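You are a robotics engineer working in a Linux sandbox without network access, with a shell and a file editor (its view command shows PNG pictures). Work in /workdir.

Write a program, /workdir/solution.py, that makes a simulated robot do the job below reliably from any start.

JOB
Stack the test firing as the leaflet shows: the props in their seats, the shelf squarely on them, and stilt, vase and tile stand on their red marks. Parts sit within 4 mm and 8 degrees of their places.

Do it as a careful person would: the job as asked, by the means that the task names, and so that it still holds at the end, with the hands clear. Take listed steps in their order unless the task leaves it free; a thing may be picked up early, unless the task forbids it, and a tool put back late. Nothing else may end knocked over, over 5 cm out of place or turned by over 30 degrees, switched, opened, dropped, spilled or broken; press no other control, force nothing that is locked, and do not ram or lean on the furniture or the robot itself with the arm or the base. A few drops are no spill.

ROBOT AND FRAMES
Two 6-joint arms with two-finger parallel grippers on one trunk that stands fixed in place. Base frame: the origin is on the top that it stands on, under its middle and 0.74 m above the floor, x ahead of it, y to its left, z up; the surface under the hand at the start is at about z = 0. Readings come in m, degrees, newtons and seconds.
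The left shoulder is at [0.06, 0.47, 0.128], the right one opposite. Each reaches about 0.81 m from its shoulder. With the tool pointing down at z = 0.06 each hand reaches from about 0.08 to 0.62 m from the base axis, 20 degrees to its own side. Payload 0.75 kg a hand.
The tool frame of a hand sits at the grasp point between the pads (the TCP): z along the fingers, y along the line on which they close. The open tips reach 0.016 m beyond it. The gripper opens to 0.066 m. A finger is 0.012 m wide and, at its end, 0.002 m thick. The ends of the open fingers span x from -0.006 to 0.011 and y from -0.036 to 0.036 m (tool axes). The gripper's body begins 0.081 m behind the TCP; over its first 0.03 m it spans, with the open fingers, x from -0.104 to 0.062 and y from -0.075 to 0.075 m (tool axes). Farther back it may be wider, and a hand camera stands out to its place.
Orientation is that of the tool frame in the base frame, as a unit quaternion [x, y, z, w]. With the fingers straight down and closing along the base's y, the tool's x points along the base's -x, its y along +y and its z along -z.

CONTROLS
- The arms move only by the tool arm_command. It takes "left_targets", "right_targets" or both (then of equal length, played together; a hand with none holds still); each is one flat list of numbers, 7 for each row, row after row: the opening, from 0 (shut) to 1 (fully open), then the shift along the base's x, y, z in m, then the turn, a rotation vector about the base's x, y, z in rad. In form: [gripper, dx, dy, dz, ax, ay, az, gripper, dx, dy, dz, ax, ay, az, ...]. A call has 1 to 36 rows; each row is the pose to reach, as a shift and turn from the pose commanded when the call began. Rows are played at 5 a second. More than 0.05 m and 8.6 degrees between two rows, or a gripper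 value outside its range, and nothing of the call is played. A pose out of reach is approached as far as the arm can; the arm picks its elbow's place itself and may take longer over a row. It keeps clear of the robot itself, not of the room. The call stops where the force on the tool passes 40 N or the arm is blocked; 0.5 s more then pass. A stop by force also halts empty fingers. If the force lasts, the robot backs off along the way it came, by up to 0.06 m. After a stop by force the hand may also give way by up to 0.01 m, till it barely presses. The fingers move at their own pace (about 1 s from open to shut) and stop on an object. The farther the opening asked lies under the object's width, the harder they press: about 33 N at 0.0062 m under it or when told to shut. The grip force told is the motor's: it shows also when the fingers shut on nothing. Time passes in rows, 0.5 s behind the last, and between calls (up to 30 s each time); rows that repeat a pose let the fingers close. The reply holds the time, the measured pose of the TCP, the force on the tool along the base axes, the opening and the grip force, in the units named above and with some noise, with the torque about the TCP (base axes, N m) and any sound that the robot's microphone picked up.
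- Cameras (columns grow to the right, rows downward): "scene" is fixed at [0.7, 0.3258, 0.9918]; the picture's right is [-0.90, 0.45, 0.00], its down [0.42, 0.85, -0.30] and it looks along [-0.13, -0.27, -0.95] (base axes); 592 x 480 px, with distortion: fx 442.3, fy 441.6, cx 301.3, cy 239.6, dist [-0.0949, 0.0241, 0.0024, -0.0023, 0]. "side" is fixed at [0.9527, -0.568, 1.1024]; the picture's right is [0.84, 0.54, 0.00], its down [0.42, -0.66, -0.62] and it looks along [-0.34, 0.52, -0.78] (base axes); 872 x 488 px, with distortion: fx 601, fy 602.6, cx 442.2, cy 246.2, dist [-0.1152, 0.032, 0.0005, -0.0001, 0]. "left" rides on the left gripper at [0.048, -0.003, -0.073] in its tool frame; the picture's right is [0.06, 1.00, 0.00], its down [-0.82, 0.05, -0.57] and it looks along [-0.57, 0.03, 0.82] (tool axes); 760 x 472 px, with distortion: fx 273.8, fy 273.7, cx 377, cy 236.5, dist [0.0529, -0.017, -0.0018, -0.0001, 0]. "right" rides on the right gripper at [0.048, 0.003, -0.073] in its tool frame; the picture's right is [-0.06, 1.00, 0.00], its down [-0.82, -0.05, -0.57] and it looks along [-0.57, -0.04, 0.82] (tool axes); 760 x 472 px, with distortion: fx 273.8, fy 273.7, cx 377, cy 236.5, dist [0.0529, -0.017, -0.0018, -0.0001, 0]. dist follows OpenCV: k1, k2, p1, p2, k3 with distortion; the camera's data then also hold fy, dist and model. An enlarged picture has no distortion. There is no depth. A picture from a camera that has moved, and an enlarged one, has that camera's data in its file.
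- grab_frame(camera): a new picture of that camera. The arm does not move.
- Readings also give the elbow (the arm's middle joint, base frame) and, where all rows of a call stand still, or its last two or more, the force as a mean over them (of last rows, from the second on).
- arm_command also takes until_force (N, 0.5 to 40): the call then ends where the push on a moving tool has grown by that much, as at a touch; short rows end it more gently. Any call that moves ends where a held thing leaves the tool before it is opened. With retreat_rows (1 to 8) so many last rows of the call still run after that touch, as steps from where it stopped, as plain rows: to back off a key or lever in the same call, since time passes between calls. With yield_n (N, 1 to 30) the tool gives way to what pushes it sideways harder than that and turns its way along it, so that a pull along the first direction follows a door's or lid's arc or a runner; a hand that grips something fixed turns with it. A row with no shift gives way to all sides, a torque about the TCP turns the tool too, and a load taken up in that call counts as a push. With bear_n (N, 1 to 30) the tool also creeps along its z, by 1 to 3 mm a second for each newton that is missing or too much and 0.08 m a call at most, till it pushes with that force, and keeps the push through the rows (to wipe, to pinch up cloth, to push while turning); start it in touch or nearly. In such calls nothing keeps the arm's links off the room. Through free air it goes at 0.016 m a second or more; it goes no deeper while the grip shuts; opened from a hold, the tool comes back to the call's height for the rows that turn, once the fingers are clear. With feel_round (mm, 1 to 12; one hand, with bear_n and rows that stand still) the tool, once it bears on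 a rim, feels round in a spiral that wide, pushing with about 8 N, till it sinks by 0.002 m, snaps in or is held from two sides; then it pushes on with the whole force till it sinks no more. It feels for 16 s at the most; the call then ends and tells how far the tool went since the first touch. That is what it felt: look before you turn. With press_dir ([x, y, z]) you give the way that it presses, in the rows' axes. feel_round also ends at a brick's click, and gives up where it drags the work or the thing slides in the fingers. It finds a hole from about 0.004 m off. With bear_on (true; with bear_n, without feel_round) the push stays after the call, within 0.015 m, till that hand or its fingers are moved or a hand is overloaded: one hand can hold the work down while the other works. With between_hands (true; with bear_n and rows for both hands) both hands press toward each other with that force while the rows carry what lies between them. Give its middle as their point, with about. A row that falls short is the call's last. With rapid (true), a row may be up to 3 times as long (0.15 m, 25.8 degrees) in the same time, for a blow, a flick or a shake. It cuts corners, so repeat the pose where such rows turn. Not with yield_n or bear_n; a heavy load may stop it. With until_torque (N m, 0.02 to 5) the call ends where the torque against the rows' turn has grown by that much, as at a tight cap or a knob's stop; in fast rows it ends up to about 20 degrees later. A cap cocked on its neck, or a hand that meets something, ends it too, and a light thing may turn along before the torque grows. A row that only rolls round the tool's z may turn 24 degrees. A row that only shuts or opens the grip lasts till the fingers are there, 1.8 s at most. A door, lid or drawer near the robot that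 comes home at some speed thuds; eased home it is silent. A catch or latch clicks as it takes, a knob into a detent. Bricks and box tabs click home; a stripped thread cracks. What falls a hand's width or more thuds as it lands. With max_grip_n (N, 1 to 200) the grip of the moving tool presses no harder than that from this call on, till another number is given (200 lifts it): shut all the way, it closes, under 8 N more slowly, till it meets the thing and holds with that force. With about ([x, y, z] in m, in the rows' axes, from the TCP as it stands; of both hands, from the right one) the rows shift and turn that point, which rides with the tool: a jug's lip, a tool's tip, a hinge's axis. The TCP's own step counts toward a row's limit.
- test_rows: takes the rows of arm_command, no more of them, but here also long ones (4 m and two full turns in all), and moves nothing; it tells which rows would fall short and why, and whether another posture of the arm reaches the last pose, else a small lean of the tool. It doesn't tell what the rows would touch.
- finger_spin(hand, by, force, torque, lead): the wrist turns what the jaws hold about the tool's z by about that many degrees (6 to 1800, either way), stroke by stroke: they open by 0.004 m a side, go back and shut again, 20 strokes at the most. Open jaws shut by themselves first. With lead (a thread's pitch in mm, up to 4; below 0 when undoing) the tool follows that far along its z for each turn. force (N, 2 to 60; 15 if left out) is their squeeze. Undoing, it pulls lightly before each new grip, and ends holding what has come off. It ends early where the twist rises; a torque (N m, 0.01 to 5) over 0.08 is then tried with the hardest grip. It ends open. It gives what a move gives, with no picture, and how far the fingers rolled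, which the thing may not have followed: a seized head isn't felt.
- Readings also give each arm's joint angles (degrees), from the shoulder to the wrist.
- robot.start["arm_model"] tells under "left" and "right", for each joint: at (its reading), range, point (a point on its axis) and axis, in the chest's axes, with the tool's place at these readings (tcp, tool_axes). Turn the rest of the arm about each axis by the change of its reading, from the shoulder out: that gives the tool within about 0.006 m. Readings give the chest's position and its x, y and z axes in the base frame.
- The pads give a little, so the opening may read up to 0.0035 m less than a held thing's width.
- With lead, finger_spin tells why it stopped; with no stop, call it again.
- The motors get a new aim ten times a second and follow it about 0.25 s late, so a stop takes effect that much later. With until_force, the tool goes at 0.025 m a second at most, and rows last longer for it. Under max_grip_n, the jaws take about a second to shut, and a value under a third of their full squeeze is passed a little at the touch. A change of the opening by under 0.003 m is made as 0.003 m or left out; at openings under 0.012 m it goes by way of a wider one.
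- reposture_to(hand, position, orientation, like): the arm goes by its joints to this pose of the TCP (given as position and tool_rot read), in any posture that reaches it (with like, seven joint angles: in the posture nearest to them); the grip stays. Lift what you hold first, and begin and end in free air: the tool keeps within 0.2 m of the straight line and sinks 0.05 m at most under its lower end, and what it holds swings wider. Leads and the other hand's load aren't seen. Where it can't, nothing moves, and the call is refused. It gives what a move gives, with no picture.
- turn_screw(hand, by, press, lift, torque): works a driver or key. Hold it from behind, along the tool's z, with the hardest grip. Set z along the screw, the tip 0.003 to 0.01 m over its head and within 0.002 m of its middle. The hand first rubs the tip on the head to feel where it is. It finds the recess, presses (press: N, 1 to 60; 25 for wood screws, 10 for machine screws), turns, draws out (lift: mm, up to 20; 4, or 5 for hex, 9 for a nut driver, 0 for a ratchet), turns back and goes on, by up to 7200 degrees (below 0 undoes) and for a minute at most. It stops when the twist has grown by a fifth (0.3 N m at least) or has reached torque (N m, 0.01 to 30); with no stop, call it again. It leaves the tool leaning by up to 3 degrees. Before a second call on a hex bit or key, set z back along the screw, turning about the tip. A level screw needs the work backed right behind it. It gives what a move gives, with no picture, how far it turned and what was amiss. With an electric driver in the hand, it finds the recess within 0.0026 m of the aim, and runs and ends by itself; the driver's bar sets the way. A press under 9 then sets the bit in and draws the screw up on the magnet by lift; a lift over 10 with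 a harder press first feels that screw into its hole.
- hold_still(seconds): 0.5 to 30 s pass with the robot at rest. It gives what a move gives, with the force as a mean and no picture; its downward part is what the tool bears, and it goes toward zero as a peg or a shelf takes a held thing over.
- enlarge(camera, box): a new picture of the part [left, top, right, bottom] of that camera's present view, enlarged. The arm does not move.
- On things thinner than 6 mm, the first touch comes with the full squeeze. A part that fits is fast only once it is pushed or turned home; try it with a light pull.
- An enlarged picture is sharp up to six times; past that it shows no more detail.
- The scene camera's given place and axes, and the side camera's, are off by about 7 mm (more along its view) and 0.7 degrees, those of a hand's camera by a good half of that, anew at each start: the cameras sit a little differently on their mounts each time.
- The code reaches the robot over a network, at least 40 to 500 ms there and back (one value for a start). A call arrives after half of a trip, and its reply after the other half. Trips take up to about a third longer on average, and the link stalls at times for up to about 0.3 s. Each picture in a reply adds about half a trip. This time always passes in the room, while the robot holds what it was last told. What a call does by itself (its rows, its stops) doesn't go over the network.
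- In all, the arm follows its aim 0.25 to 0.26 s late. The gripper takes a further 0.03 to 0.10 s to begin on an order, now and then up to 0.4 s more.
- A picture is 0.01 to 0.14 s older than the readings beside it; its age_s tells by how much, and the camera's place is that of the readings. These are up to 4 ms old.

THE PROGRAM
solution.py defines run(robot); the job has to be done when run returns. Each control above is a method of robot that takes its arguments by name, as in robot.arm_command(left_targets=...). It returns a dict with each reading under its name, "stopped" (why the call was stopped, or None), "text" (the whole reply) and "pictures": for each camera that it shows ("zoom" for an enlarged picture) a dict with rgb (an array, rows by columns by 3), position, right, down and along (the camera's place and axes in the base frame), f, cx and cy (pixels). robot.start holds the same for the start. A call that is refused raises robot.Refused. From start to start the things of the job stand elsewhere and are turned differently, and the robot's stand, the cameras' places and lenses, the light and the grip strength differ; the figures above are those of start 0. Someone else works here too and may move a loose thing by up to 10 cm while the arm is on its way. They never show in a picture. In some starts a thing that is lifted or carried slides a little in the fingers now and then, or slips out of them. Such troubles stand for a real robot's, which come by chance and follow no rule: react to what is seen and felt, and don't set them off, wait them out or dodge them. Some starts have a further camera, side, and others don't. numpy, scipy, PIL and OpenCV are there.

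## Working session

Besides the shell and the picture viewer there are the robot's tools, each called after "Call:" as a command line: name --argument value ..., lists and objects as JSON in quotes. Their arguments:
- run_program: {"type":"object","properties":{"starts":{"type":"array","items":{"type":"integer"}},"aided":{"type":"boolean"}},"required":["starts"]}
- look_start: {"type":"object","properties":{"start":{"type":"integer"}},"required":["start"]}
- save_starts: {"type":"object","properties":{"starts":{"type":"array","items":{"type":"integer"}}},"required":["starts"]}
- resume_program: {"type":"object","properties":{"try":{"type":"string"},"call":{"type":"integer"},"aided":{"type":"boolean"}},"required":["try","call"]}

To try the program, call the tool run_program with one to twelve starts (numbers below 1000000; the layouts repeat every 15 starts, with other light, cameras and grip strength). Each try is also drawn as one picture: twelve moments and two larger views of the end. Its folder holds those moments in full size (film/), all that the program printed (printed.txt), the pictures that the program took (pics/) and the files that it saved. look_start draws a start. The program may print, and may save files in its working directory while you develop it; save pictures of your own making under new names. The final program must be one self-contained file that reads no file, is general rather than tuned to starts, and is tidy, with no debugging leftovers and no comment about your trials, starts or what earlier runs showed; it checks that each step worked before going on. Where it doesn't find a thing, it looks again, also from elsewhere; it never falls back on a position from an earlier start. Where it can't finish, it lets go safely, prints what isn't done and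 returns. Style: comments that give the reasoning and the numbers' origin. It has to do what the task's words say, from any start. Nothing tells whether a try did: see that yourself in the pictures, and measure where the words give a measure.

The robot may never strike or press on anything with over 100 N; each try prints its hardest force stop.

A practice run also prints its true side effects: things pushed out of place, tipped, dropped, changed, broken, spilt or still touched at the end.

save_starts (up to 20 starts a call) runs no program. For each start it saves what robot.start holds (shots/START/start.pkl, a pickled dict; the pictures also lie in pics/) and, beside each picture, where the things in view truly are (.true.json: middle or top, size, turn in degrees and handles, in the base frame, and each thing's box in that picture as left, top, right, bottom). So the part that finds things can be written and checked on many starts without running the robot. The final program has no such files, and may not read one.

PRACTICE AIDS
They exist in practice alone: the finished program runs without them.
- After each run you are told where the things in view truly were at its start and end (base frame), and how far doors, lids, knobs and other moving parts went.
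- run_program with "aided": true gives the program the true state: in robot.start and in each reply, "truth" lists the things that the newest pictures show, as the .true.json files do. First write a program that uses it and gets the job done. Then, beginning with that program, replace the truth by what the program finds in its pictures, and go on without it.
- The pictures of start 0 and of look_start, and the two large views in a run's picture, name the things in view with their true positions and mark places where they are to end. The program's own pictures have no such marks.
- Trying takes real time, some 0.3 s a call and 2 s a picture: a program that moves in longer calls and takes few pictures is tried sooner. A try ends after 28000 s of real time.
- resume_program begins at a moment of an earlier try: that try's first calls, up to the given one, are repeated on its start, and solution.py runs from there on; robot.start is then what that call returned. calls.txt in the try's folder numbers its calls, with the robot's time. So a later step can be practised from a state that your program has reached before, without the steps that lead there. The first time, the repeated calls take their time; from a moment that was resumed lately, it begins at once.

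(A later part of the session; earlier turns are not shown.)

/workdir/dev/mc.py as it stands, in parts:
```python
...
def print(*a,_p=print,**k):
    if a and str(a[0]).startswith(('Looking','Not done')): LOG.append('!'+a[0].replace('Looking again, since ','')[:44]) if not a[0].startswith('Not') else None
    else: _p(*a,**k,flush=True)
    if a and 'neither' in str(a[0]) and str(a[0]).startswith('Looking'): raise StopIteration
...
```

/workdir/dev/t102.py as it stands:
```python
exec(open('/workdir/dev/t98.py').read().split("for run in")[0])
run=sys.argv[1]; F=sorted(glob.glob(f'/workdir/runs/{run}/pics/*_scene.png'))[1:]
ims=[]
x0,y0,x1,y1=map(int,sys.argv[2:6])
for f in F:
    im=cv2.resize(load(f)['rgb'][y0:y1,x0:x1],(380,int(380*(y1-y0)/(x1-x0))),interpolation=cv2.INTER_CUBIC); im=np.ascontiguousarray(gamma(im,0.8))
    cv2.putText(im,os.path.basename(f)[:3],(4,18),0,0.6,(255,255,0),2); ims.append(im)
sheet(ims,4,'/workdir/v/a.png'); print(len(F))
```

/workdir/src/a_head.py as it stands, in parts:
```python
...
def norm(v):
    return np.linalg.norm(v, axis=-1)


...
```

```bash
cd /workdir && for s in 175 180; do echo == $s; cat runs/056_start$s/printed.txt; ls runs/056_start$s; ls runs/056_start$s/pics | head -40 | tr '\n' ' '; echo; done
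```

```text
== 175
Looking again, since the bowl is not where it was.
calls.txt
film
film.png
pics
printed.txt
solution.py
000_left.json 000_left.png 000_right.json 000_right.png 000_scene.json 000_scene.png 000_side.json 000_side.png 006_scene.json 006_scene.png 007_zoom.json 007_zoom.png 008_zoom.json 008_zoom.png 009_zoom.json 009_zoom.png 010_zoom.json 010_zoom.png 011_zoom.json 011_zoom.png 012_zoom.json 012_zoom.png 013_zoom.json 013_zoom.png 015_zoom.json 015_zoom.png 017_zoom.json 017_zoom.png 021_left.json 021_left.png 023_left.json 023_left.png 026_left.json 026_left.png 030_zoom.json 030_zoom.png 034_right.json 034_right.png 036_right.json 036_right.png 
== 180
Looking again, since the bowl is not where it was.
calls.txt
film
film.png
pics
printed.txt
solution.py
000_left.json 000_left.png 000_right.json 000_right.png 000_scene.json 000_scene.png 000_side.json 000_side.png 006_scene.json 006_scene.png 007_zoom.json 007_zoom.png 008_zoom.json 008_zoom.png 009_zoom.json 009_zoom.png 010_zoom.json 010_zoom.png 012_zoom.json 012_zoom.png 013_zoom.json 013_zoom.png 014_zoom.json 014_zoom.png 015_zoom.json 015_zoom.png 016_zoom.json 016_zoom.png 017_zoom.json 017_zoom.png 020_zoom.json 020_zoom.png 023_left.json 023_left.png 025_left.json 025_left.png 028_left.json 028_left.png 032_zoom.json 032_zoom.png 
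```

Call:
run_program --starts '[182,183,184,185,186,187,188,189,190,191,192,193]'

```text
start 182: the program ran to its end; ended at 782 s after 423 calls; force stops 0; side effects: none; picture: runs/057_start182/film.png
truly, at the start (base frame, m): kiln prop middle [0.54, -0.205, 0.044], turned 90.0 degrees; kiln prop middle [0.528, -0.143, 0.044], turned 90.0 degrees; kiln prop middle [0.54, -0.081, 0.044], turned 90.0 degrees; crown stilt middle [0.54, 0.25, 0.019], turned 90.0 degrees; glazed tea bowl middle [0.54, 0.345, 0.03], turned 90.0 degrees; slotted kiln shelf middle [0.4, 0.325, 0.047], turned 90.0 degrees; glazed bud vase middle [0.385, -0.2, 0.047], turned 90.0 degrees; tile stand middle [0.457, -0.11, 0.021], turned 90.0 degrees; dipped test tile middle [0.37, -0.06, 0.042], turned 90.0 degrees; dipped test tile middle [0.37, -0.12, 0.042], turned 90.0 degrees; test firing leaflet middle [0.167, 0.078, 0.133], turned 93.0 degrees; kiln floor slab middle [0.435, 0.09, 0.027], turned 90.0 degrees; kiln ware board middle [0.455, 0.09, 0.021], turned 90.0 degrees
truly, at the end (base frame, m): kiln prop middle [0.388, 0.09, 0.07], turned 122.0 degrees; kiln prop middle [0.478, 0.028, 0.07], turned 118.0 degrees; kiln prop middle [0.477, 0.152, 0.07], turned 85.0 degrees; crown stilt middle [0.453, 0.089, 0.049], turned 89.0 degrees; glazed tea bowl middle [0.453, 0.09, 0.074], turned -151.0 degrees; slotted kiln shelf middle [0.435, 0.089, 0.107], turned 90.0 degrees; glazed bud vase middle [0.399, 0.09, 0.147], turned 130.0 degrees; tile stand middle [0.475, 0.089, 0.121], turned 90.0 degrees; dipped test tile middle [0.475, 0.071, 0.142], turned 90.0 degrees; dipped test tile middle [0.475, 0.108, 0.142], turned 90.0 degrees
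Looking again, since the right arm stopped: stopped in row 7 (right hand): the held thing left the tool; the commanded pose is now the measured one.

start 183: the program ran to its end; ended at 819 s after 428 calls; force stops 0; side effects: none; picture: runs/057_start183/film.png
truly, at the start (base frame, m): kiln prop middle [0.54, -0.205, 0.044], turned 90.0 degrees; kiln prop middle [0.528, -0.143, 0.044], turned 90.0 degrees; kiln prop middle [0.54, -0.081, 0.044], turned 90.0 degrees; crown stilt middle [0.54, 0.25, 0.019], turned 90.0 degrees; glazed tea bowl middle [0.54, 0.345, 0.03], turned 90.0 degrees; slotted kiln shelf middle [0.4, 0.325, 0.047], turned 90.0 degrees; glazed bud vase middle [0.385, -0.2, 0.047], turned 90.0 degrees; tile stand middle [0.457, -0.11, 0.021], turned 90.0 degrees; dipped test tile middle [0.37, -0.06, 0.042], turned 90.0 degrees; dipped test tile middle [0.37, -0.12, 0.042], turned 90.0 degrees; kiln floor slab middle [0.435, 0.09, 0.027], turned 90.0 degrees; test firing leaflet middle [0.167, 0.009, 0.133], turned 89.0 degrees; kiln ware board middle [0.455, 0.09, 0.021], turned 90.0 degrees
truly, at the end (base frame, m): kiln prop middle [0.388, 0.091, 0.07], turned 131.0 degrees; kiln prop middle [0.477, 0.029, 0.07], turned 128.0 degrees; kiln prop middle [0.477, 0.152, 0.07], turned 97.0 degrees; crown stilt middle [0.454, 0.09, 0.049], turned -30.0 degrees; glazed tea bowl middle [0.454, 0.09, 0.074], turned -40.0 degrees; slotted kiln shelf middle [0.436, 0.091, 0.107], turned 90.0 degrees; glazed bud vase middle [0.399, 0.09, 0.147], turned 130.0 degrees; tile stand middle [0.477, 0.091, 0.121], turned 91.0 degrees; dipped test tile middle [0.477, 0.073, 0.142], turned 90.0 degrees; dipped test tile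 middle [0.476, 0.109, 0.142], turned 91.0 degrees
Looking again, since the bowl is not where it was.

start 184: the program ran to its end; ended at 865 s after 390 calls; force stops 0; side effects: none; picture: runs/057_start184/film.png
truly, at the start (base frame, m): kiln prop middle [0.54, -0.205, 0.044], turned 90.0 degrees; kiln prop middle [0.528, -0.143, 0.044], turned 90.0 degrees; kiln prop middle [0.54, -0.081, 0.044], turned 90.0 degrees; crown stilt middle [0.54, 0.25, 0.019], turned 90.0 degrees; glazed tea bowl middle [0.54, 0.345, 0.03], turned 90.0 degrees; slotted kiln shelf middle [0.4, 0.325, 0.047], turned 90.0 degrees; glazed bud vase middle [0.385, -0.2, 0.047], turned 90.0 degrees; tile stand middle [0.457, -0.11, 0.021], turned 90.0 degrees; dipped test tile middle [0.37, -0.06, 0.042], turned 90.0 degrees; dipped test tile middle [0.37, -0.12, 0.042], turned 90.0 degrees; test firing leaflet middle [0.181, 0.018, 0.133], turned 94.0 degrees; kiln floor slab middle [0.435, 0.09, 0.027], turned 90.0 degrees; kiln ware board middle [0.455, 0.09, 0.021], turned 90.0 degrees
truly, at the end (base frame, m): kiln prop middle [0.389, 0.09, 0.07], turned 41.0 degrees; kiln prop middle [0.477, 0.028, 0.07], turned 150.0 degrees; kiln prop middle [0.478, 0.152, 0.07], turned 11.0 degrees; crown stilt middle [0.453, 0.09, 0.049], turned -30.0 degrees; glazed tea bowl middle [0.453, 0.089, 0.074], turned -60.0 degrees; slotted kiln shelf middle [0.435, 0.09, 0.107], turned 90.0 degrees; glazed bud vase middle [0.399, 0.091, 0.147], turned -50.0 degrees; tile stand middle [0.474, 0.091, 0.121], turned 90.0 degrees; dipped test tile middle [0.474, 0.073, 0.142], turned 89.0 degrees; dipped test tile middle [0.474, 0.109, 0.142], turned 90.0 degrees
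Looking again, since the prop is not where it was.

start 185: the program ran to its end; ended at 764 s after 405 calls; force stops 0; side effects: none; picture: runs/057_start185/film.png
truly, at the start (base frame, m): kiln prop middle [0.54, -0.205, 0.044], turned 90.0 degrees; kiln prop middle [0.528, -0.143, 0.044], turned 90.0 degrees; kiln prop middle [0.54, -0.081, 0.044], turned 90.0 degrees; crown stilt middle [0.54, 0.25, 0.019], turned 90.0 degrees; glazed tea bowl middle [0.54, 0.345, 0.03], turned 90.0 degrees; slotted kiln shelf middle [0.4, 0.325, 0.047], turned 90.0 degrees; glazed bud vase middle [0.385, -0.2, 0.047], turned 90.0 degrees; tile stand middle [0.457, -0.11, 0.021], turned 90.0 degrees; dipped test tile middle [0.37, -0.06, 0.042], turned 90.0 degrees; dipped test tile middle [0.37, -0.12, 0.042], turned 90.0 degrees; test firing leaflet middle [0.168, 0.058, 0.133], turned 87.0 degrees; kiln floor slab middle [0.435, 0.09, 0.027], turned 90.0 degrees; kiln ware board middle [0.455, 0.09, 0.021], turned 90.0 degrees
truly, at the end (base frame, m): kiln prop middle [0.477, 0.028, 0.07], turned 140.0 degrees; kiln prop middle [0.388, 0.09, 0.07], turned 150.0 degrees; kiln prop middle [0.477, 0.152, 0.07], turned 60.0 degrees; crown stilt middle [0.454, 0.089, 0.049], turned -150.0 degrees; glazed tea bowl middle [0.453, 0.089, 0.074], turned -110.0 degrees; slotted kiln shelf middle [0.435, 0.09, 0.107], turned 90.0 degrees; glazed bud vase middle [0.396, 0.089, 0.147], turned -39.0 degrees; tile stand middle [0.475, 0.09, 0.121], turned 89.0 degrees; dipped test tile middle [0.475, 0.072, 0.142], turned 89.0 degrees; dipped test tile middle [0.475, 0.108, 0.142], turned 89.0 degrees

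start 186: the program ran to its end; ended at 906 s after 418 calls; force stops 0; side effects: none; picture: runs/057_start186/film.png
truly, at the start (base frame, m): kiln prop middle [0.54, -0.205, 0.044], turned 90.0 degrees; kiln prop middle [0.528, -0.143, 0.044], turned 90.0 degrees; kiln prop middle [0.54, -0.081, 0.044], turned 90.0 degrees; crown stilt middle [0.54, 0.25, 0.019], turned 90.0 degrees; glazed tea bowl middle [0.54, 0.345, 0.03], turned 90.0 degrees; slotted kiln shelf middle [0.4, 0.325, 0.047], turned 90.0 degrees; glazed bud vase middle [0.385, -0.2, 0.047], turned 90.0 degrees; tile stand middle [0.457, -0.11, 0.021], turned 90.0 degrees; dipped test tile middle [0.37, -0.06, 0.042], turned 90.0 degrees; dipped test tile middle [0.37, -0.12, 0.042], turned 90.0 degrees; test firing leaflet middle [0.174, 0.041, 0.133], turned 85.0 degrees; kiln floor slab middle [0.435, 0.09, 0.027], turned 90.0 degrees; kiln ware board middle [0.455, 0.09, 0.021], turned 90.0 degrees
truly, at the end (base frame, m): kiln prop middle [0.477, 0.028, 0.07], turned 180.0 degrees; kiln prop middle [0.388, 0.09, 0.07], turned 162.0 degrees; kiln prop middle [0.478, 0.152, 0.07], turned -130.0 degrees; crown stilt middle [0.454, 0.09, 0.049], turned -149.0 degrees; glazed tea bowl middle [0.454, 0.091, 0.074], turned -170.0 degrees; slotted kiln shelf middle [0.436, 0.09, 0.107], turned 90.0 degrees; glazed bud vase middle [0.399, 0.091, 0.147], turned -38.0 degrees; tile stand middle [0.476, 0.09, 0.121], turned 91.0 degrees; dipped test tile middle [0.476, 0.073, 0.142], turned 91.0 degrees; dipped test tile middle [0.475, 0.108, 0.142], turned 91.0 degrees

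start 187: the program ran to its end; ended at 834 s after 461 calls; force stops 0; side effects: none; picture: runs/057_start187/film.png
truly, at the start (base frame, m): kiln prop middle [0.54, -0.205, 0.044], turned 90.0 degrees; kiln prop middle [0.528, -0.143, 0.044], turned 90.0 degrees; kiln prop middle [0.54, -0.081, 0.044], turned 90.0 degrees; crown stilt middle [0.54, 0.25, 0.019], turned 90.0 degrees; glazed tea bowl middle [0.54, 0.345, 0.03], turned 90.0 degrees; slotted kiln shelf middle [0.4, 0.325, 0.047], turned 90.0 degrees; glazed bud vase middle [0.385, -0.2, 0.047], turned 90.0 degrees; tile stand middle [0.457, -0.11, 0.021], turned 90.0 degrees; dipped test tile middle [0.37, -0.06, 0.042], turned 90.0 degrees; dipped test tile middle [0.37, -0.12, 0.042], turned 90.0 degrees; test firing leaflet middle [0.188, 0.105, 0.133], turned 90.0 degrees; kiln floor slab middle [0.435, 0.09, 0.027], turned 90.0 degrees; kiln ware board middle [0.455, 0.09, 0.021], turned 90.0 degrees
truly, at the end (base frame, m): kiln prop middle [0.388, 0.09, 0.07], turned 40.0 degrees; kiln prop middle [0.477, 0.028, 0.07], turned 41.0 degrees; kiln prop middle [0.477, 0.152, 0.07], turned 110.0 degrees; crown stilt middle [0.454, 0.09, 0.049], turned -31.0 degrees; glazed tea bowl middle [0.453, 0.091, 0.074], turned -71.0 degrees; slotted kiln shelf middle [0.436, 0.089, 0.107], turned 90.0 degrees; glazed bud vase middle [0.398, 0.089, 0.147], turned 30.0 degrees; tile stand middle [0.475, 0.089, 0.121], turned 88.0 degrees; dipped test tile middle [0.475, 0.071, 0.142], turned 88.0 degrees; dipped test tile middle [0.475, 0.107, 0.142], turned 88.0 degrees

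start 188: the program ran to its end; ended at 749 s after 396 calls; force stops 0; side effects: none; picture: runs/057_start188/film.png
truly, at the start (base frame, m): kiln prop middle [0.54, -0.205, 0.044], turned 90.0 degrees; kiln prop middle [0.528, -0.143, 0.044], turned 90.0 degrees; kiln prop middle [0.54, -0.081, 0.044], turned 90.0 degrees; crown stilt middle [0.54, 0.25, 0.019], turned 90.0 degrees; glazed tea bowl middle [0.54, 0.345, 0.03], turned 90.0 degrees; slotted kiln shelf middle [0.4, 0.325, 0.047], turned 90.0 degrees; glazed bud vase middle [0.385, -0.2, 0.047], turned 90.0 degrees; tile stand middle [0.457, -0.11, 0.021], turned 90.0 degrees; dipped test tile middle [0.37, -0.06, 0.042], turned 90.0 degrees; dipped test tile middle [0.37, -0.12, 0.042], turned 90.0 degrees; test firing leaflet middle [0.164, 0.157, 0.133], turned 91.0 degrees; kiln floor slab middle [0.435, 0.09, 0.027], turned 90.0 degrees; kiln ware board middle [0.455, 0.09, 0.021], turned 90.0 degrees
truly, at the end (base frame, m): kiln prop middle [0.478, 0.028, 0.07], turned 90.0 degrees; kiln prop middle [0.388, 0.09, 0.07], turned 111.0 degrees; kiln prop middle [0.478, 0.152, 0.07], turned 100.0 degrees; crown stilt middle [0.454, 0.089, 0.049], turned -31.0 degrees; glazed tea bowl middle [0.453, 0.088, 0.074], turned 60.0 degrees; slotted kiln shelf middle [0.436, 0.089, 0.107], turned 90.0 degrees; glazed bud vase middle [0.398, 0.089, 0.147], turned 130.0 degrees; tile stand middle [0.477, 0.09, 0.121], turned 89.0 degrees; dipped test tile middle [0.476, 0.072, 0.142], turned 89.0 degrees; dipped test tile middle [0.477, 0.108, 0.142], turned 88.0 degrees; test firing leaflet middle [0.164, 0.157, 0.133], turned 91.0 degrees

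start 189: the program ran to its end; ended at 704 s after 377 calls; force stops 0; side effects: none; picture: runs/057_start189/film.png
truly, at the start (base frame, m): kiln prop middle [0.54, -0.205, 0.044], turned 90.0 degrees; kiln prop middle [0.528, -0.143, 0.044], turned 90.0 degrees; kiln prop middle [0.54, -0.081, 0.044], turned 90.0 degrees; crown stilt middle [0.54, 0.25, 0.019], turned 90.0 degrees; glazed tea bowl middle [0.54, 0.345, 0.03], turned 90.0 degrees; slotted kiln shelf middle [0.4, 0.325, 0.047], turned 90.0 degrees; glazed bud vase middle [0.385, -0.2, 0.047], turned 90.0 degrees; tile stand middle [0.457, -0.11, 0.021], turned 90.0 degrees; dipped test tile middle [0.37, -0.06, 0.042], turned 90.0 degrees; dipped test tile middle [0.37, -0.12, 0.042], turned 90.0 degrees; test firing leaflet middle [0.178, 0.063, 0.133], turned 86.0 degrees; kiln floor slab middle [0.435, 0.09, 0.027], turned 90.0 degrees; kiln ware board middle [0.455, 0.09, 0.021], turned 90.0 degrees
truly, at the end (base frame, m): kiln prop middle [0.388, 0.09, 0.07], turned 130.0 degrees; kiln prop middle [0.478, 0.028, 0.07], turned 111.0 degrees; kiln prop middle [0.478, 0.152, 0.07], turned 77.0 degrees; crown stilt middle [0.454, 0.089, 0.049], turned 88.0 degrees; glazed tea bowl middle [0.454, 0.089, 0.074], turned -127.0 degrees; slotted kiln shelf middle [0.435, 0.09, 0.107], turned 90.0 degrees; glazed bud vase middle [0.398, 0.09, 0.147], turned 130.0 degrees; tile stand middle [0.475, 0.09, 0.121], turned 90.0 degrees; dipped test tile middle [0.476, 0.072, 0.142], turned 90.0 degrees; dipped test tile middle [0.475, 0.108, 0.142], turned 91.0 degrees

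start 190: the program ran to its end; ended at 929 s after 452 calls; force stops 0; side effects: none; picture: runs/057_start190/film.png
truly, at the start (base frame, m): kiln prop middle [0.54, -0.305, 0.044], turned 90.0 degrees; kiln prop middle [0.528, -0.243, 0.044], turned 90.0 degrees; kiln prop middle [0.54, -0.181, 0.044], turned 90.0 degrees; crown stilt middle [0.54, 0.15, 0.019], turned 90.0 degrees; glazed tea bowl middle [0.54, 0.245, 0.03], turned 90.0 degrees; slotted kiln shelf middle [0.4, 0.225, 0.047], turned 90.0 degrees; glazed bud vase middle [0.385, -0.3, 0.047], turned 90.0 degrees; tile stand middle [0.457, -0.21, 0.021], turned 90.0 degrees; dipped test tile middle [0.37, -0.16, 0.042], turned 90.0 degrees; dipped test tile middle [0.37, -0.22, 0.042], turned 90.0 degrees; test firing leaflet middle [0.186, 0.094, 0.133], turned 92.0 degrees; kiln floor slab middle [0.435, -0.01, 0.027], turned 90.0 degrees; kiln ware board middle [0.455, -0.01, 0.021], turned 90.0 degrees
truly, at the end (base frame, m): kiln prop middle [0.478, -0.072, 0.07], turned 160.0 degrees; kiln prop middle [0.478, 0.052, 0.07], turned 130.0 degrees; kiln prop middle [0.388, -0.009, 0.07], turned 131.0 degrees; crown stilt middle [0.454, -0.009, 0.049], turned -149.0 degrees; glazed tea bowl middle [0.454, -0.01, 0.074], turned 21.0 degrees; slotted kiln shelf middle [0.435, -0.01, 0.107], turned 90.0 degrees; glazed bud vase middle [0.399, -0.009, 0.147], turned -50.0 degrees; tile stand middle [0.475, -0.009, 0.121], turned 87.0 degrees; dipped test tile middle [0.474, -0.027, 0.142], turned 88.0 degrees; dipped test tile middle [0.477, 0.009, 0.142], turned 87.0 degrees
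Looking again, since the stilt is not where it was.

start 191: the program ran to its end; ended at 800 s after 440 calls; force stops 0; side effects: none; picture: runs/057_start191/film.png
truly, at the start (base frame, m): kiln prop middle [0.54, -0.205, 0.044], turned 90.0 degrees; kiln prop middle [0.528, -0.143, 0.044], turned 90.0 degrees; kiln prop middle [0.54, -0.081, 0.044], turned 90.0 degrees; crown stilt middle [0.54, 0.25, 0.019], turned 90.0 degrees; glazed tea bowl middle [0.54, 0.345, 0.03], turned 90.0 degrees; slotted kiln shelf middle [0.4, 0.325, 0.047], turned 90.0 degrees; glazed bud vase middle [0.385, -0.2, 0.047], turned 90.0 degrees; tile stand middle [0.457, -0.11, 0.021], turned 90.0 degrees; dipped test tile middle [0.37, -0.06, 0.042], turned 90.0 degrees; dipped test tile middle [0.37, -0.12, 0.042], turned 90.0 degrees; test firing leaflet middle [0.18, 0.077, 0.133], turned 93.0 degrees; kiln floor slab middle [0.435, 0.09, 0.027], turned 90.0 degrees; kiln ware board middle [0.455, 0.09, 0.021], turned 90.0 degrees
truly, at the end (base frame, m): kiln prop middle [0.389, 0.09, 0.07], turned 60.0 degrees; kiln prop middle [0.477, 0.028, 0.07], turned 50.0 degrees; kiln prop middle [0.478, 0.152, 0.07], turned 170.0 degrees; crown stilt middle [0.454, 0.089, 0.049], turned 89.0 degrees; glazed tea bowl middle [0.453, 0.09, 0.074], turned -60.0 degrees; slotted kiln shelf middle [0.435, 0.089, 0.107], turned 90.0 degrees; glazed bud vase middle [0.398, 0.089, 0.147], turned 80.0 degrees; tile stand middle [0.475, 0.089, 0.121], turned 90.0 degrees; dipped test tile middle [0.475, 0.071, 0.142], turned 89.0 degrees; dipped test tile middle [0.475, 0.107, 0.142], turned 90.0 degrees

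start 192: the program ran to its end; ended at 859 s after 404 calls; force stops 0; side effects: none; picture: runs/057_start192/film.png
truly, at the start (base frame, m): kiln prop middle [0.54, -0.205, 0.044], turned 90.0 degrees; kiln prop middle [0.528, -0.143, 0.044], turned 90.0 degrees; kiln prop middle [0.54, -0.081, 0.044], turned 90.0 degrees; crown stilt middle [0.54, 0.25, 0.019], turned 90.0 degrees; glazed tea bowl middle [0.54, 0.345, 0.03], turned 90.0 degrees; slotted kiln shelf middle [0.4, 0.325, 0.047], turned 90.0 degrees; glazed bud vase middle [0.385, -0.2, 0.047], turned 90.0 degrees; tile stand middle [0.457, -0.11, 0.021], turned 90.0 degrees; dipped test tile middle [0.37, -0.06, 0.042], turned 90.0 degrees; dipped test tile middle [0.37, -0.12, 0.042], turned 90.0 degrees; test firing leaflet middle [0.176, 0.074, 0.133], turned 86.0 degrees; kiln floor slab middle [0.435, 0.09, 0.027], turned 90.0 degrees; kiln ware board middle [0.455, 0.09, 0.021], turned 90.0 degrees
truly, at the end (base frame, m): kiln prop middle [0.478, 0.028, 0.07], turned 95.0 degrees; kiln prop middle [0.388, 0.089, 0.07], turned 120.0 degrees; kiln prop middle [0.478, 0.152, 0.07], turned 110.0 degrees; crown stilt middle [0.454, 0.09, 0.049], turned -150.0 degrees; glazed tea bowl middle [0.454, 0.089, 0.074], turned -10.0 degrees; slotted kiln shelf middle [0.436, 0.088, 0.107], turned 90.0 degrees; glazed bud vase middle [0.399, 0.089, 0.147], turned 159.0 degrees; tile stand middle [0.475, 0.088, 0.121], turned 89.0 degrees; dipped test tile middle [0.475, 0.07, 0.142], turned 89.0 degrees; dipped test tile middle [0.476, 0.106, 0.142], turned 89.0 degrees
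Looking again, since the stilt lies otherwise than it seemed.

start 193: the program ran to its end; ended at 988 s after 528 calls; force stops 0; side effects: none; picture: runs/057_start193/film.png
truly, at the start (base frame, m): kiln prop middle [0.54, -0.205, 0.044], turned 90.0 degrees; kiln prop middle [0.528, -0.143, 0.044], turned 90.0 degrees; kiln prop middle [0.54, -0.081, 0.044], turned 90.0 degrees; crown stilt middle [0.54, 0.25, 0.019], turned 90.0 degrees; glazed tea bowl middle [0.54, 0.345, 0.03], turned 90.0 degrees; slotted kiln shelf middle [0.4, 0.325, 0.047], turned 90.0 degrees; glazed bud vase middle [0.385, -0.2, 0.047], turned 90.0 degrees; tile stand middle [0.457, -0.11, 0.021], turned 90.0 degrees; dipped test tile middle [0.37, -0.06, 0.042], turned 90.0 degrees; dipped test tile middle [0.37, -0.12, 0.042], turned 90.0 degrees; test firing leaflet middle [0.172, 0.124, 0.133], turned 94.0 degrees; kiln floor slab middle [0.435, 0.09, 0.027], turned 90.0 degrees; kiln ware board middle [0.455, 0.09, 0.021], turned 90.0 degrees
truly, at the end (base frame, m): kiln prop middle [0.389, 0.09, 0.07], turned 80.0 degrees; kiln prop middle [0.478, 0.028, 0.07], turned 50.0 degrees; kiln prop middle [0.478, 0.152, 0.07], turned 77.0 degrees; crown stilt middle [0.454, 0.09, 0.049], turned 88.0 degrees; glazed tea bowl middle [0.453, 0.09, 0.074], turned -50.0 degrees; slotted kiln shelf middle [0.436, 0.089, 0.107], turned 90.0 degrees; glazed bud vase middle [0.399, 0.09, 0.147], turned 60.0 degrees; tile stand middle [0.476, 0.09, 0.121], turned 88.0 degrees; dipped test tile middle [0.476, 0.071, 0.142], turned 88.0 degrees; dipped test tile middle [0.477, 0.107, 0.142], turned 88.0 degrees
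Looking again, since the stand is not where it was.
```

```bash
cd /workdir && grep -n -i -B6 -A6 "left the tool" runs/057_start182/calls.txt | cut -c1-220 | head -60; python3 dev/t102.py 057_start182 230 0 590 260
```

```text
13
```

View /workdir/runs/057_start182/film.png

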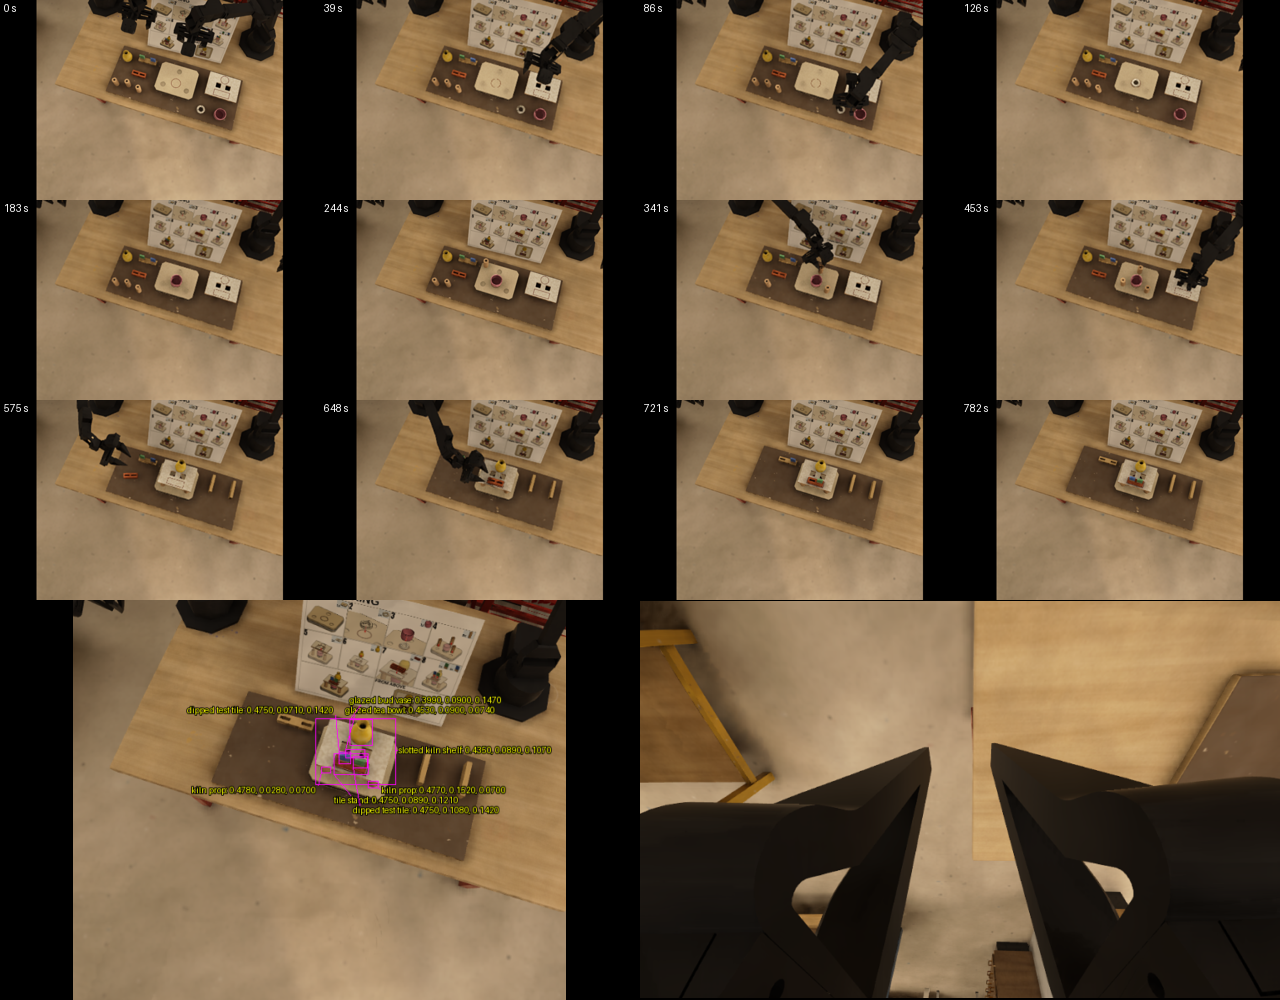

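```bash
cd /workdir && python3 dev/t102.py 057_start182 150 80 500 320 && cp v/a.png v/s182.png; python3 dev/t102.py 057_start192 150 80 500 320 && cp v/a.png v/s192.png; head -3 runs/057_start182/calls.txt | cut -c1-200; sed -n 270,330p runs/057_start182/calls.txt | cut -c1-140
```

```text
13
13
1 7.9 s arm_command
2 15.4 s arm_command
3 15.5 s grab_frame
270 506.3 s arm_command
271 506.4 s grab_frame
272 511.9 s arm_command
273 518.8 s arm_command
274 518.9 s grab_frame
275 519.5 s enlarge
276 521.9 s arm_command
277 522.0 s grab_frame
278 522.5 s enlarge
279 525.3 s arm_command
280 525.4 s grab_frame
281 525.8 s enlarge
282 528.1 s arm_command
283 530.7 s arm_command
284 530.8 s grab_frame
285 539.1 s arm_command
286 544.5 s arm_command
287 544.6 s grab_frame
288 544.8 s enlarge
289 544.9 s enlarge
290 547.7 s arm_command
291 554.8 s arm_command
292 554.9 s grab_frame
293 557.9 s arm_command
294 558.0 s grab_frame
295 560.4 s arm_command
296 560.5 s grab_frame
297 562.6 s arm_command
298 564.6 s arm_command
299 564.7 s grab_frame
300 567.2 s arm_command
301 569.8 s arm_command
302 570.6 s reposture_to
303 572.8 s arm_command
304 575.4 s arm_command
305 582.2 s arm_command
306 582.3 s grab_frame
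307 582.5 s enlarge
308 582.7 s enlarge
309 582.8 s enlarge
310 583.1 s enlarge
311 583.3 s enlarge
312 583.5 s enlarge
313 583.6 s enlarge
314 583.8 s enlarge
315 585.7 s enlarge
316 592.7 s arm_command
317 592.8 s grab_frame
318 599.8 s arm_command
319 602.0 s arm_command
320 608.9 s arm_command
321 609.0 s grab_frame
322 611.9 s arm_command
323 612.0 s grab_frame
324 614.5 s arm_command
325 614.6 s grab_frame
326 616.8 s arm_command
327 618.8 s arm_command
328 618.9 s grab_frame
329 621.5 s arm_command
330 627.9 s arm_command
```

View /workdir/v/s182.png

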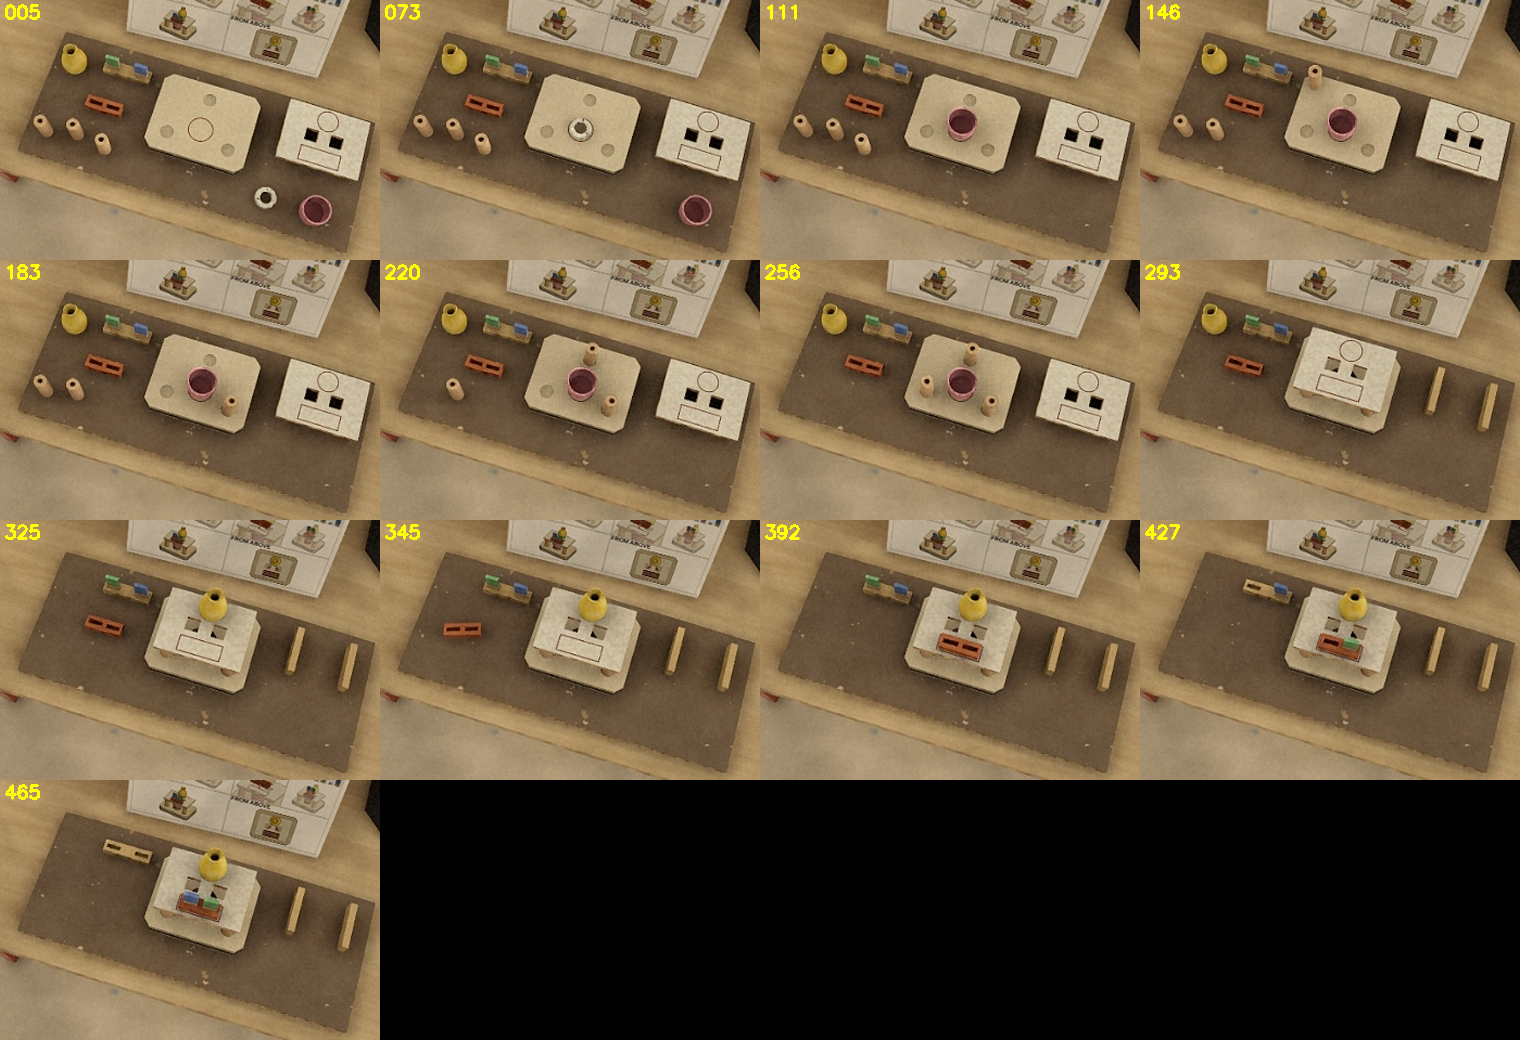

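View /workdir/v/s192.png

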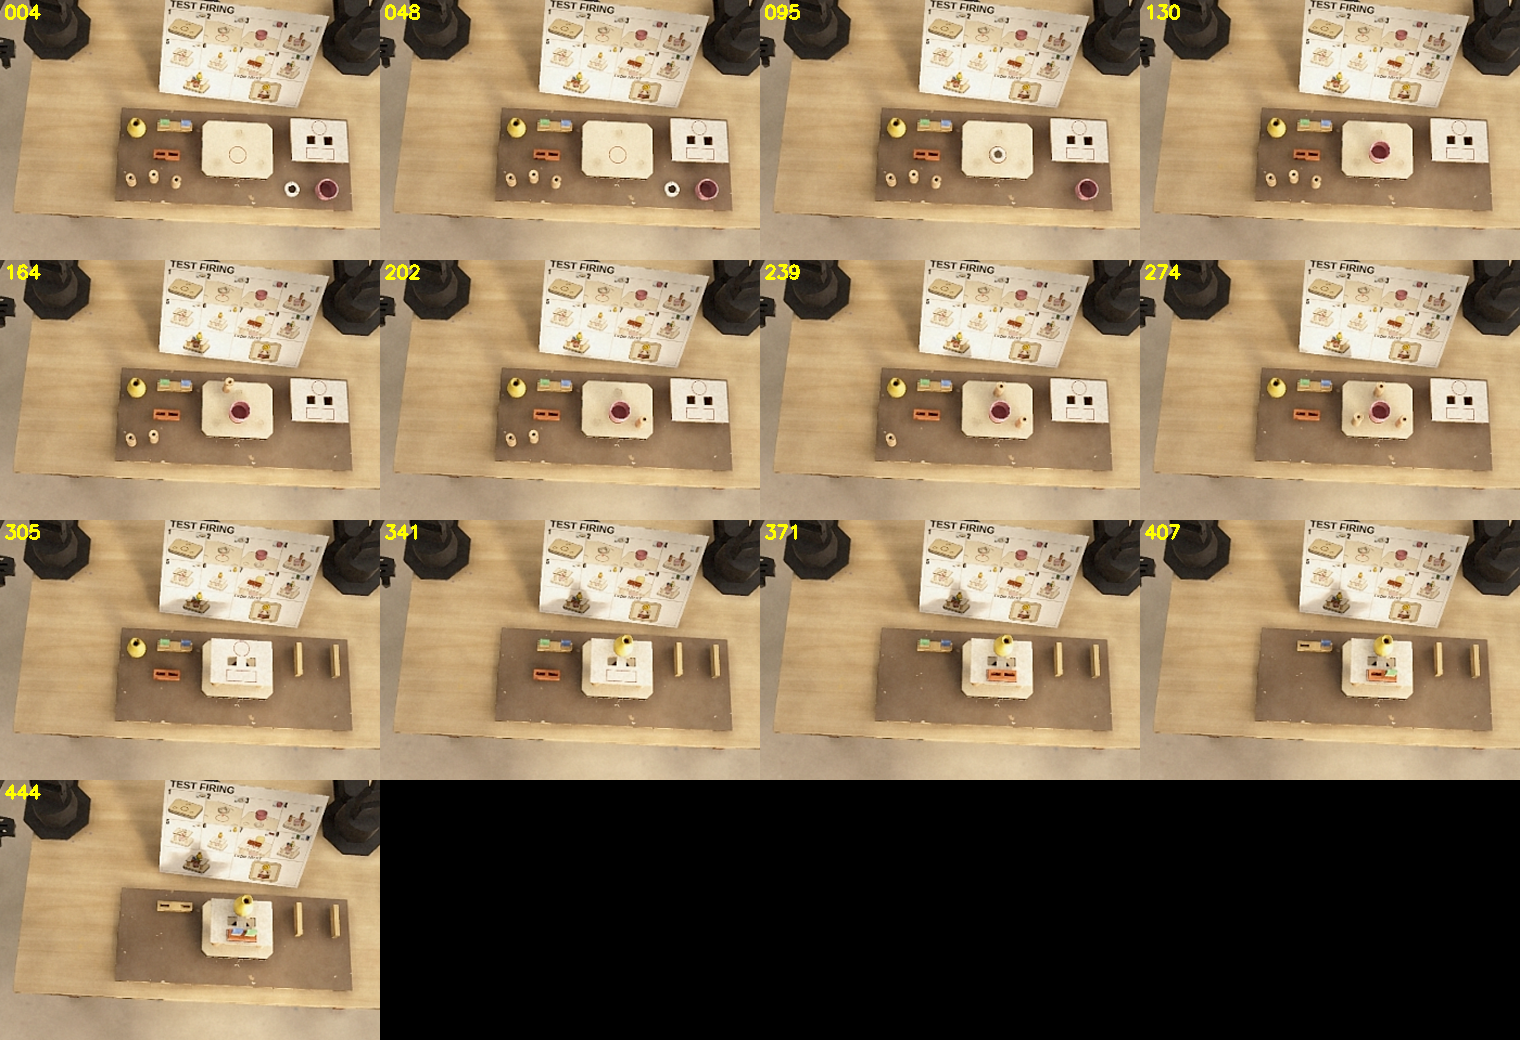

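```bash
cd /workdir && for r in 056_start175 056_start180 057_start183 057_start184 057_start190 057_start193; do python3 dev/t102.py $r 120 60 560 360 >/dev/null; cp v/a.png v/$r.png; done
python3 - <<'E'
import cv2, numpy as np
rows=[]
pick={'056_start175':[0,1,2,3],'056_start180':[0,1,2,3],'057_start183':[0,1,2,3],'057_start184':[2,3,4,5],'057_start190':[0,1,2,3],'057_start193':[7,8,9,10]}
for r,idx in pick.items():
    im=cv2.imread(f'/workdir/v/{r}.png'); w=380; h=int(380*300/440)
    t=[im[(i//4)*h:(i//4+1)*h,(i%4)*w:(i%4+1)*w].copy() for i in idx]
    cv2.putText(t[0],r[-3:],(300,20),0,0.7,(0,0,255),2)
    rows.append(np.hstack(t))
cv2.imwrite('/workdir/v/b.png',np.vstack(rows))
# worst end error of the printed true places (whole millimetres), batch 182-193
E
python3 - <<'E'
import numpy as np
ends={'stand':[(475,89),(477,91),(474,91),(475,90),(476,90),(475,89),(477,90),(475,90),(475,91),(475,89),(475,88),(476,90)],
'vase':[(399,90),(399,90),(399,91),(396,89),(399,91),(398,89),(398,89),(398,90),(399,91),(398,89),(399,89),(399,90)],
'shelf':[(435,89),(436,91),(435,90),(435,90),(436,90),(436,89),(436,89),(435,90),(435,90),(435,89),(436,88),(436,89)],
'bowl':[(453,90),(454,90),(453,89),(453,89),(454,91),(453,91),(453,88),(454,89),(454,90),(453,90),(454,89),(453,90)],
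'tileA':[(475,71),(477,73),(474,73),(475,72),(476,73),(475,71),(476,72),(476,72),(474,73),(475,71),(475,70),(476,71)],
'tileB':[(475,108),(476,109),(474,109),(475,108),(475,108),(475,107),(477,108),(475,108),(477,109),(475,107),(476,106),(477,107)]}
nom={'stand':(475,90),'vase':(398,90),'shelf':(435,90),'bowl':(453,90),'tileA':(475,72),'tileB':(475,108)}
for k,v in ends.items(): print(k, np.linalg.norm(np.array(v)-nom[k],axis=1).max().round(1))
E
```

```text
stand 2.2
vase 2.2
shelf 2.2
bowl 2.0
tileA 2.2
tileB 2.2
```

View /workdir/v/b.png

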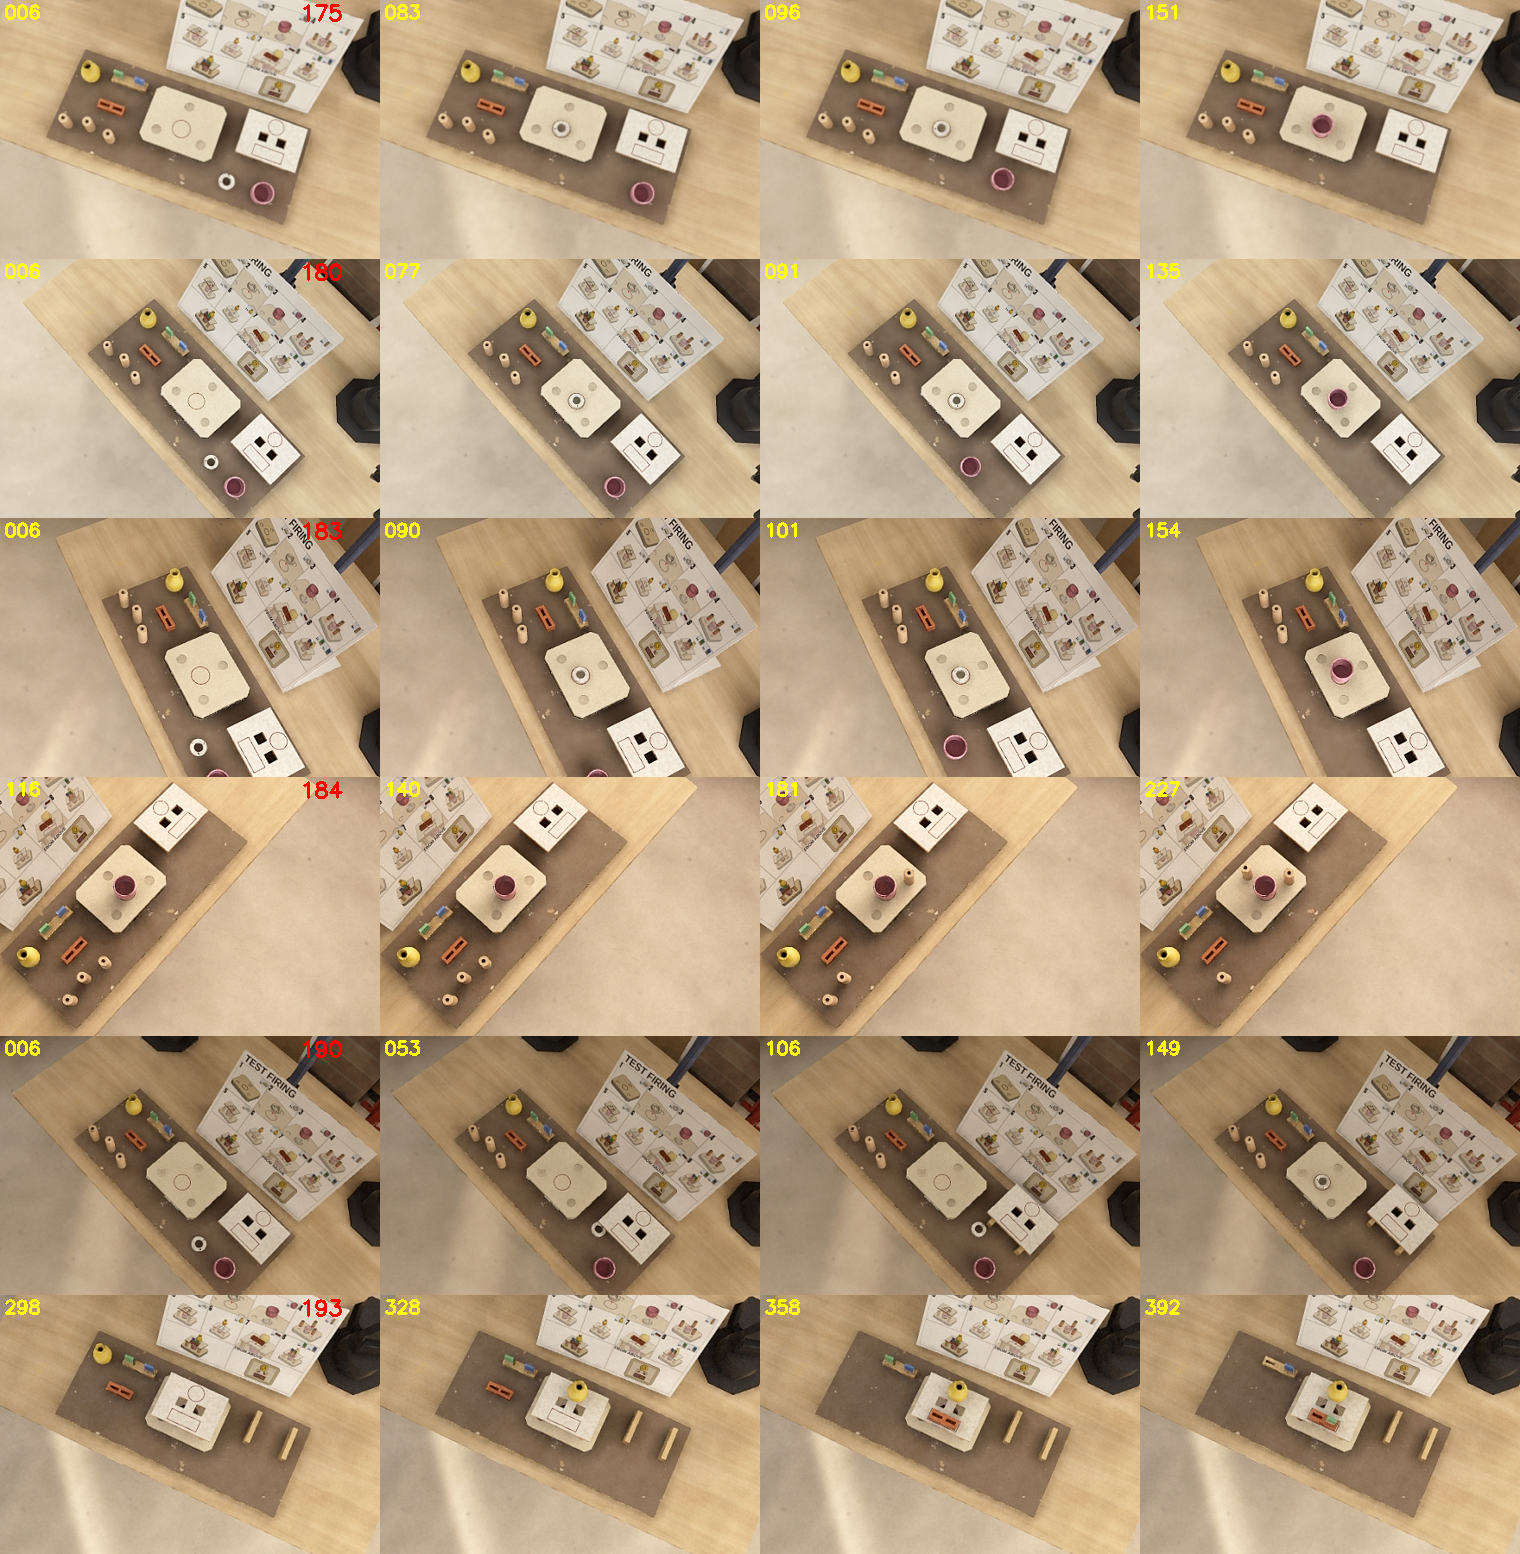

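```bash
cd /workdir && python3 dev/t102.py 057_start193 200 90 440 260 && grep -n "is not where it was" solution.py; ls runs/057_start193/pics | grep png | sed -n '/^39[0-9]/,$p' | tr '\n' ' '
```

```text
14
1900:                raise Trouble(f"the {other.name} is not where it was")
1917:                raise Trouble(f"the {thing.name} is not where it was")
392_scene.png 393_zoom.png 394_zoom.png 398_right.png 400_right.png 402_right.png 406_right.png 409_right.png 410_zoom.png 413_right.png 414_zoom.png 418_right.png 419_zoom.png 422_right.png 423_zoom.png 427_right.png 428_zoom.png 431_right.png 432_zoom.png 435_right.png 436_zoom.png 438_right.png 439_zoom.png 441_right.png 442_zoom.png 445_right.png 446_zoom.png 448_right.png 449_zoom.png 451_right.png 452_zoom.png 455_right.png 456_zoom.png 458_right.png 459_zoom.png 462_right.png 463_zoom.png 465_right.png 466_zoom.png 469_right.png 473_scene.png 474_zoom.png 475_zoom.png 476_zoom.png 477_zoom.png 478_zoom.png 479_zoom.png 480_zoom.png 481_zoom.png 482_zoom.png 486_left.png 488_left.png 491_left.png 494_left.png 495_zoom.png 497_left.png 498_zoom.png 501_left.png 502_zoom.png 504_left.png 505_zoom.png 508_left.png 511_scene.png 512_zoom.png 513_zoom.png 517_right.png 519_right.png 521_right.png 524_right.png 527_right.png 528_zoom.png 530_right.png 531_zoom.png 535_right.png 536_zoom.png 539_right.png 540_zoom.png 544_right.png 545_zoom.png 548_right.png 549_zoom.png 553_right.png 554_zoom.png 556_right.png 557_zoom.png 559_right.png 560_zoom.png 562_right.png 563_zoom.png 565_right.png 566_zoom.png 569_right.png 572_scene.png 573_zoom.png 
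```

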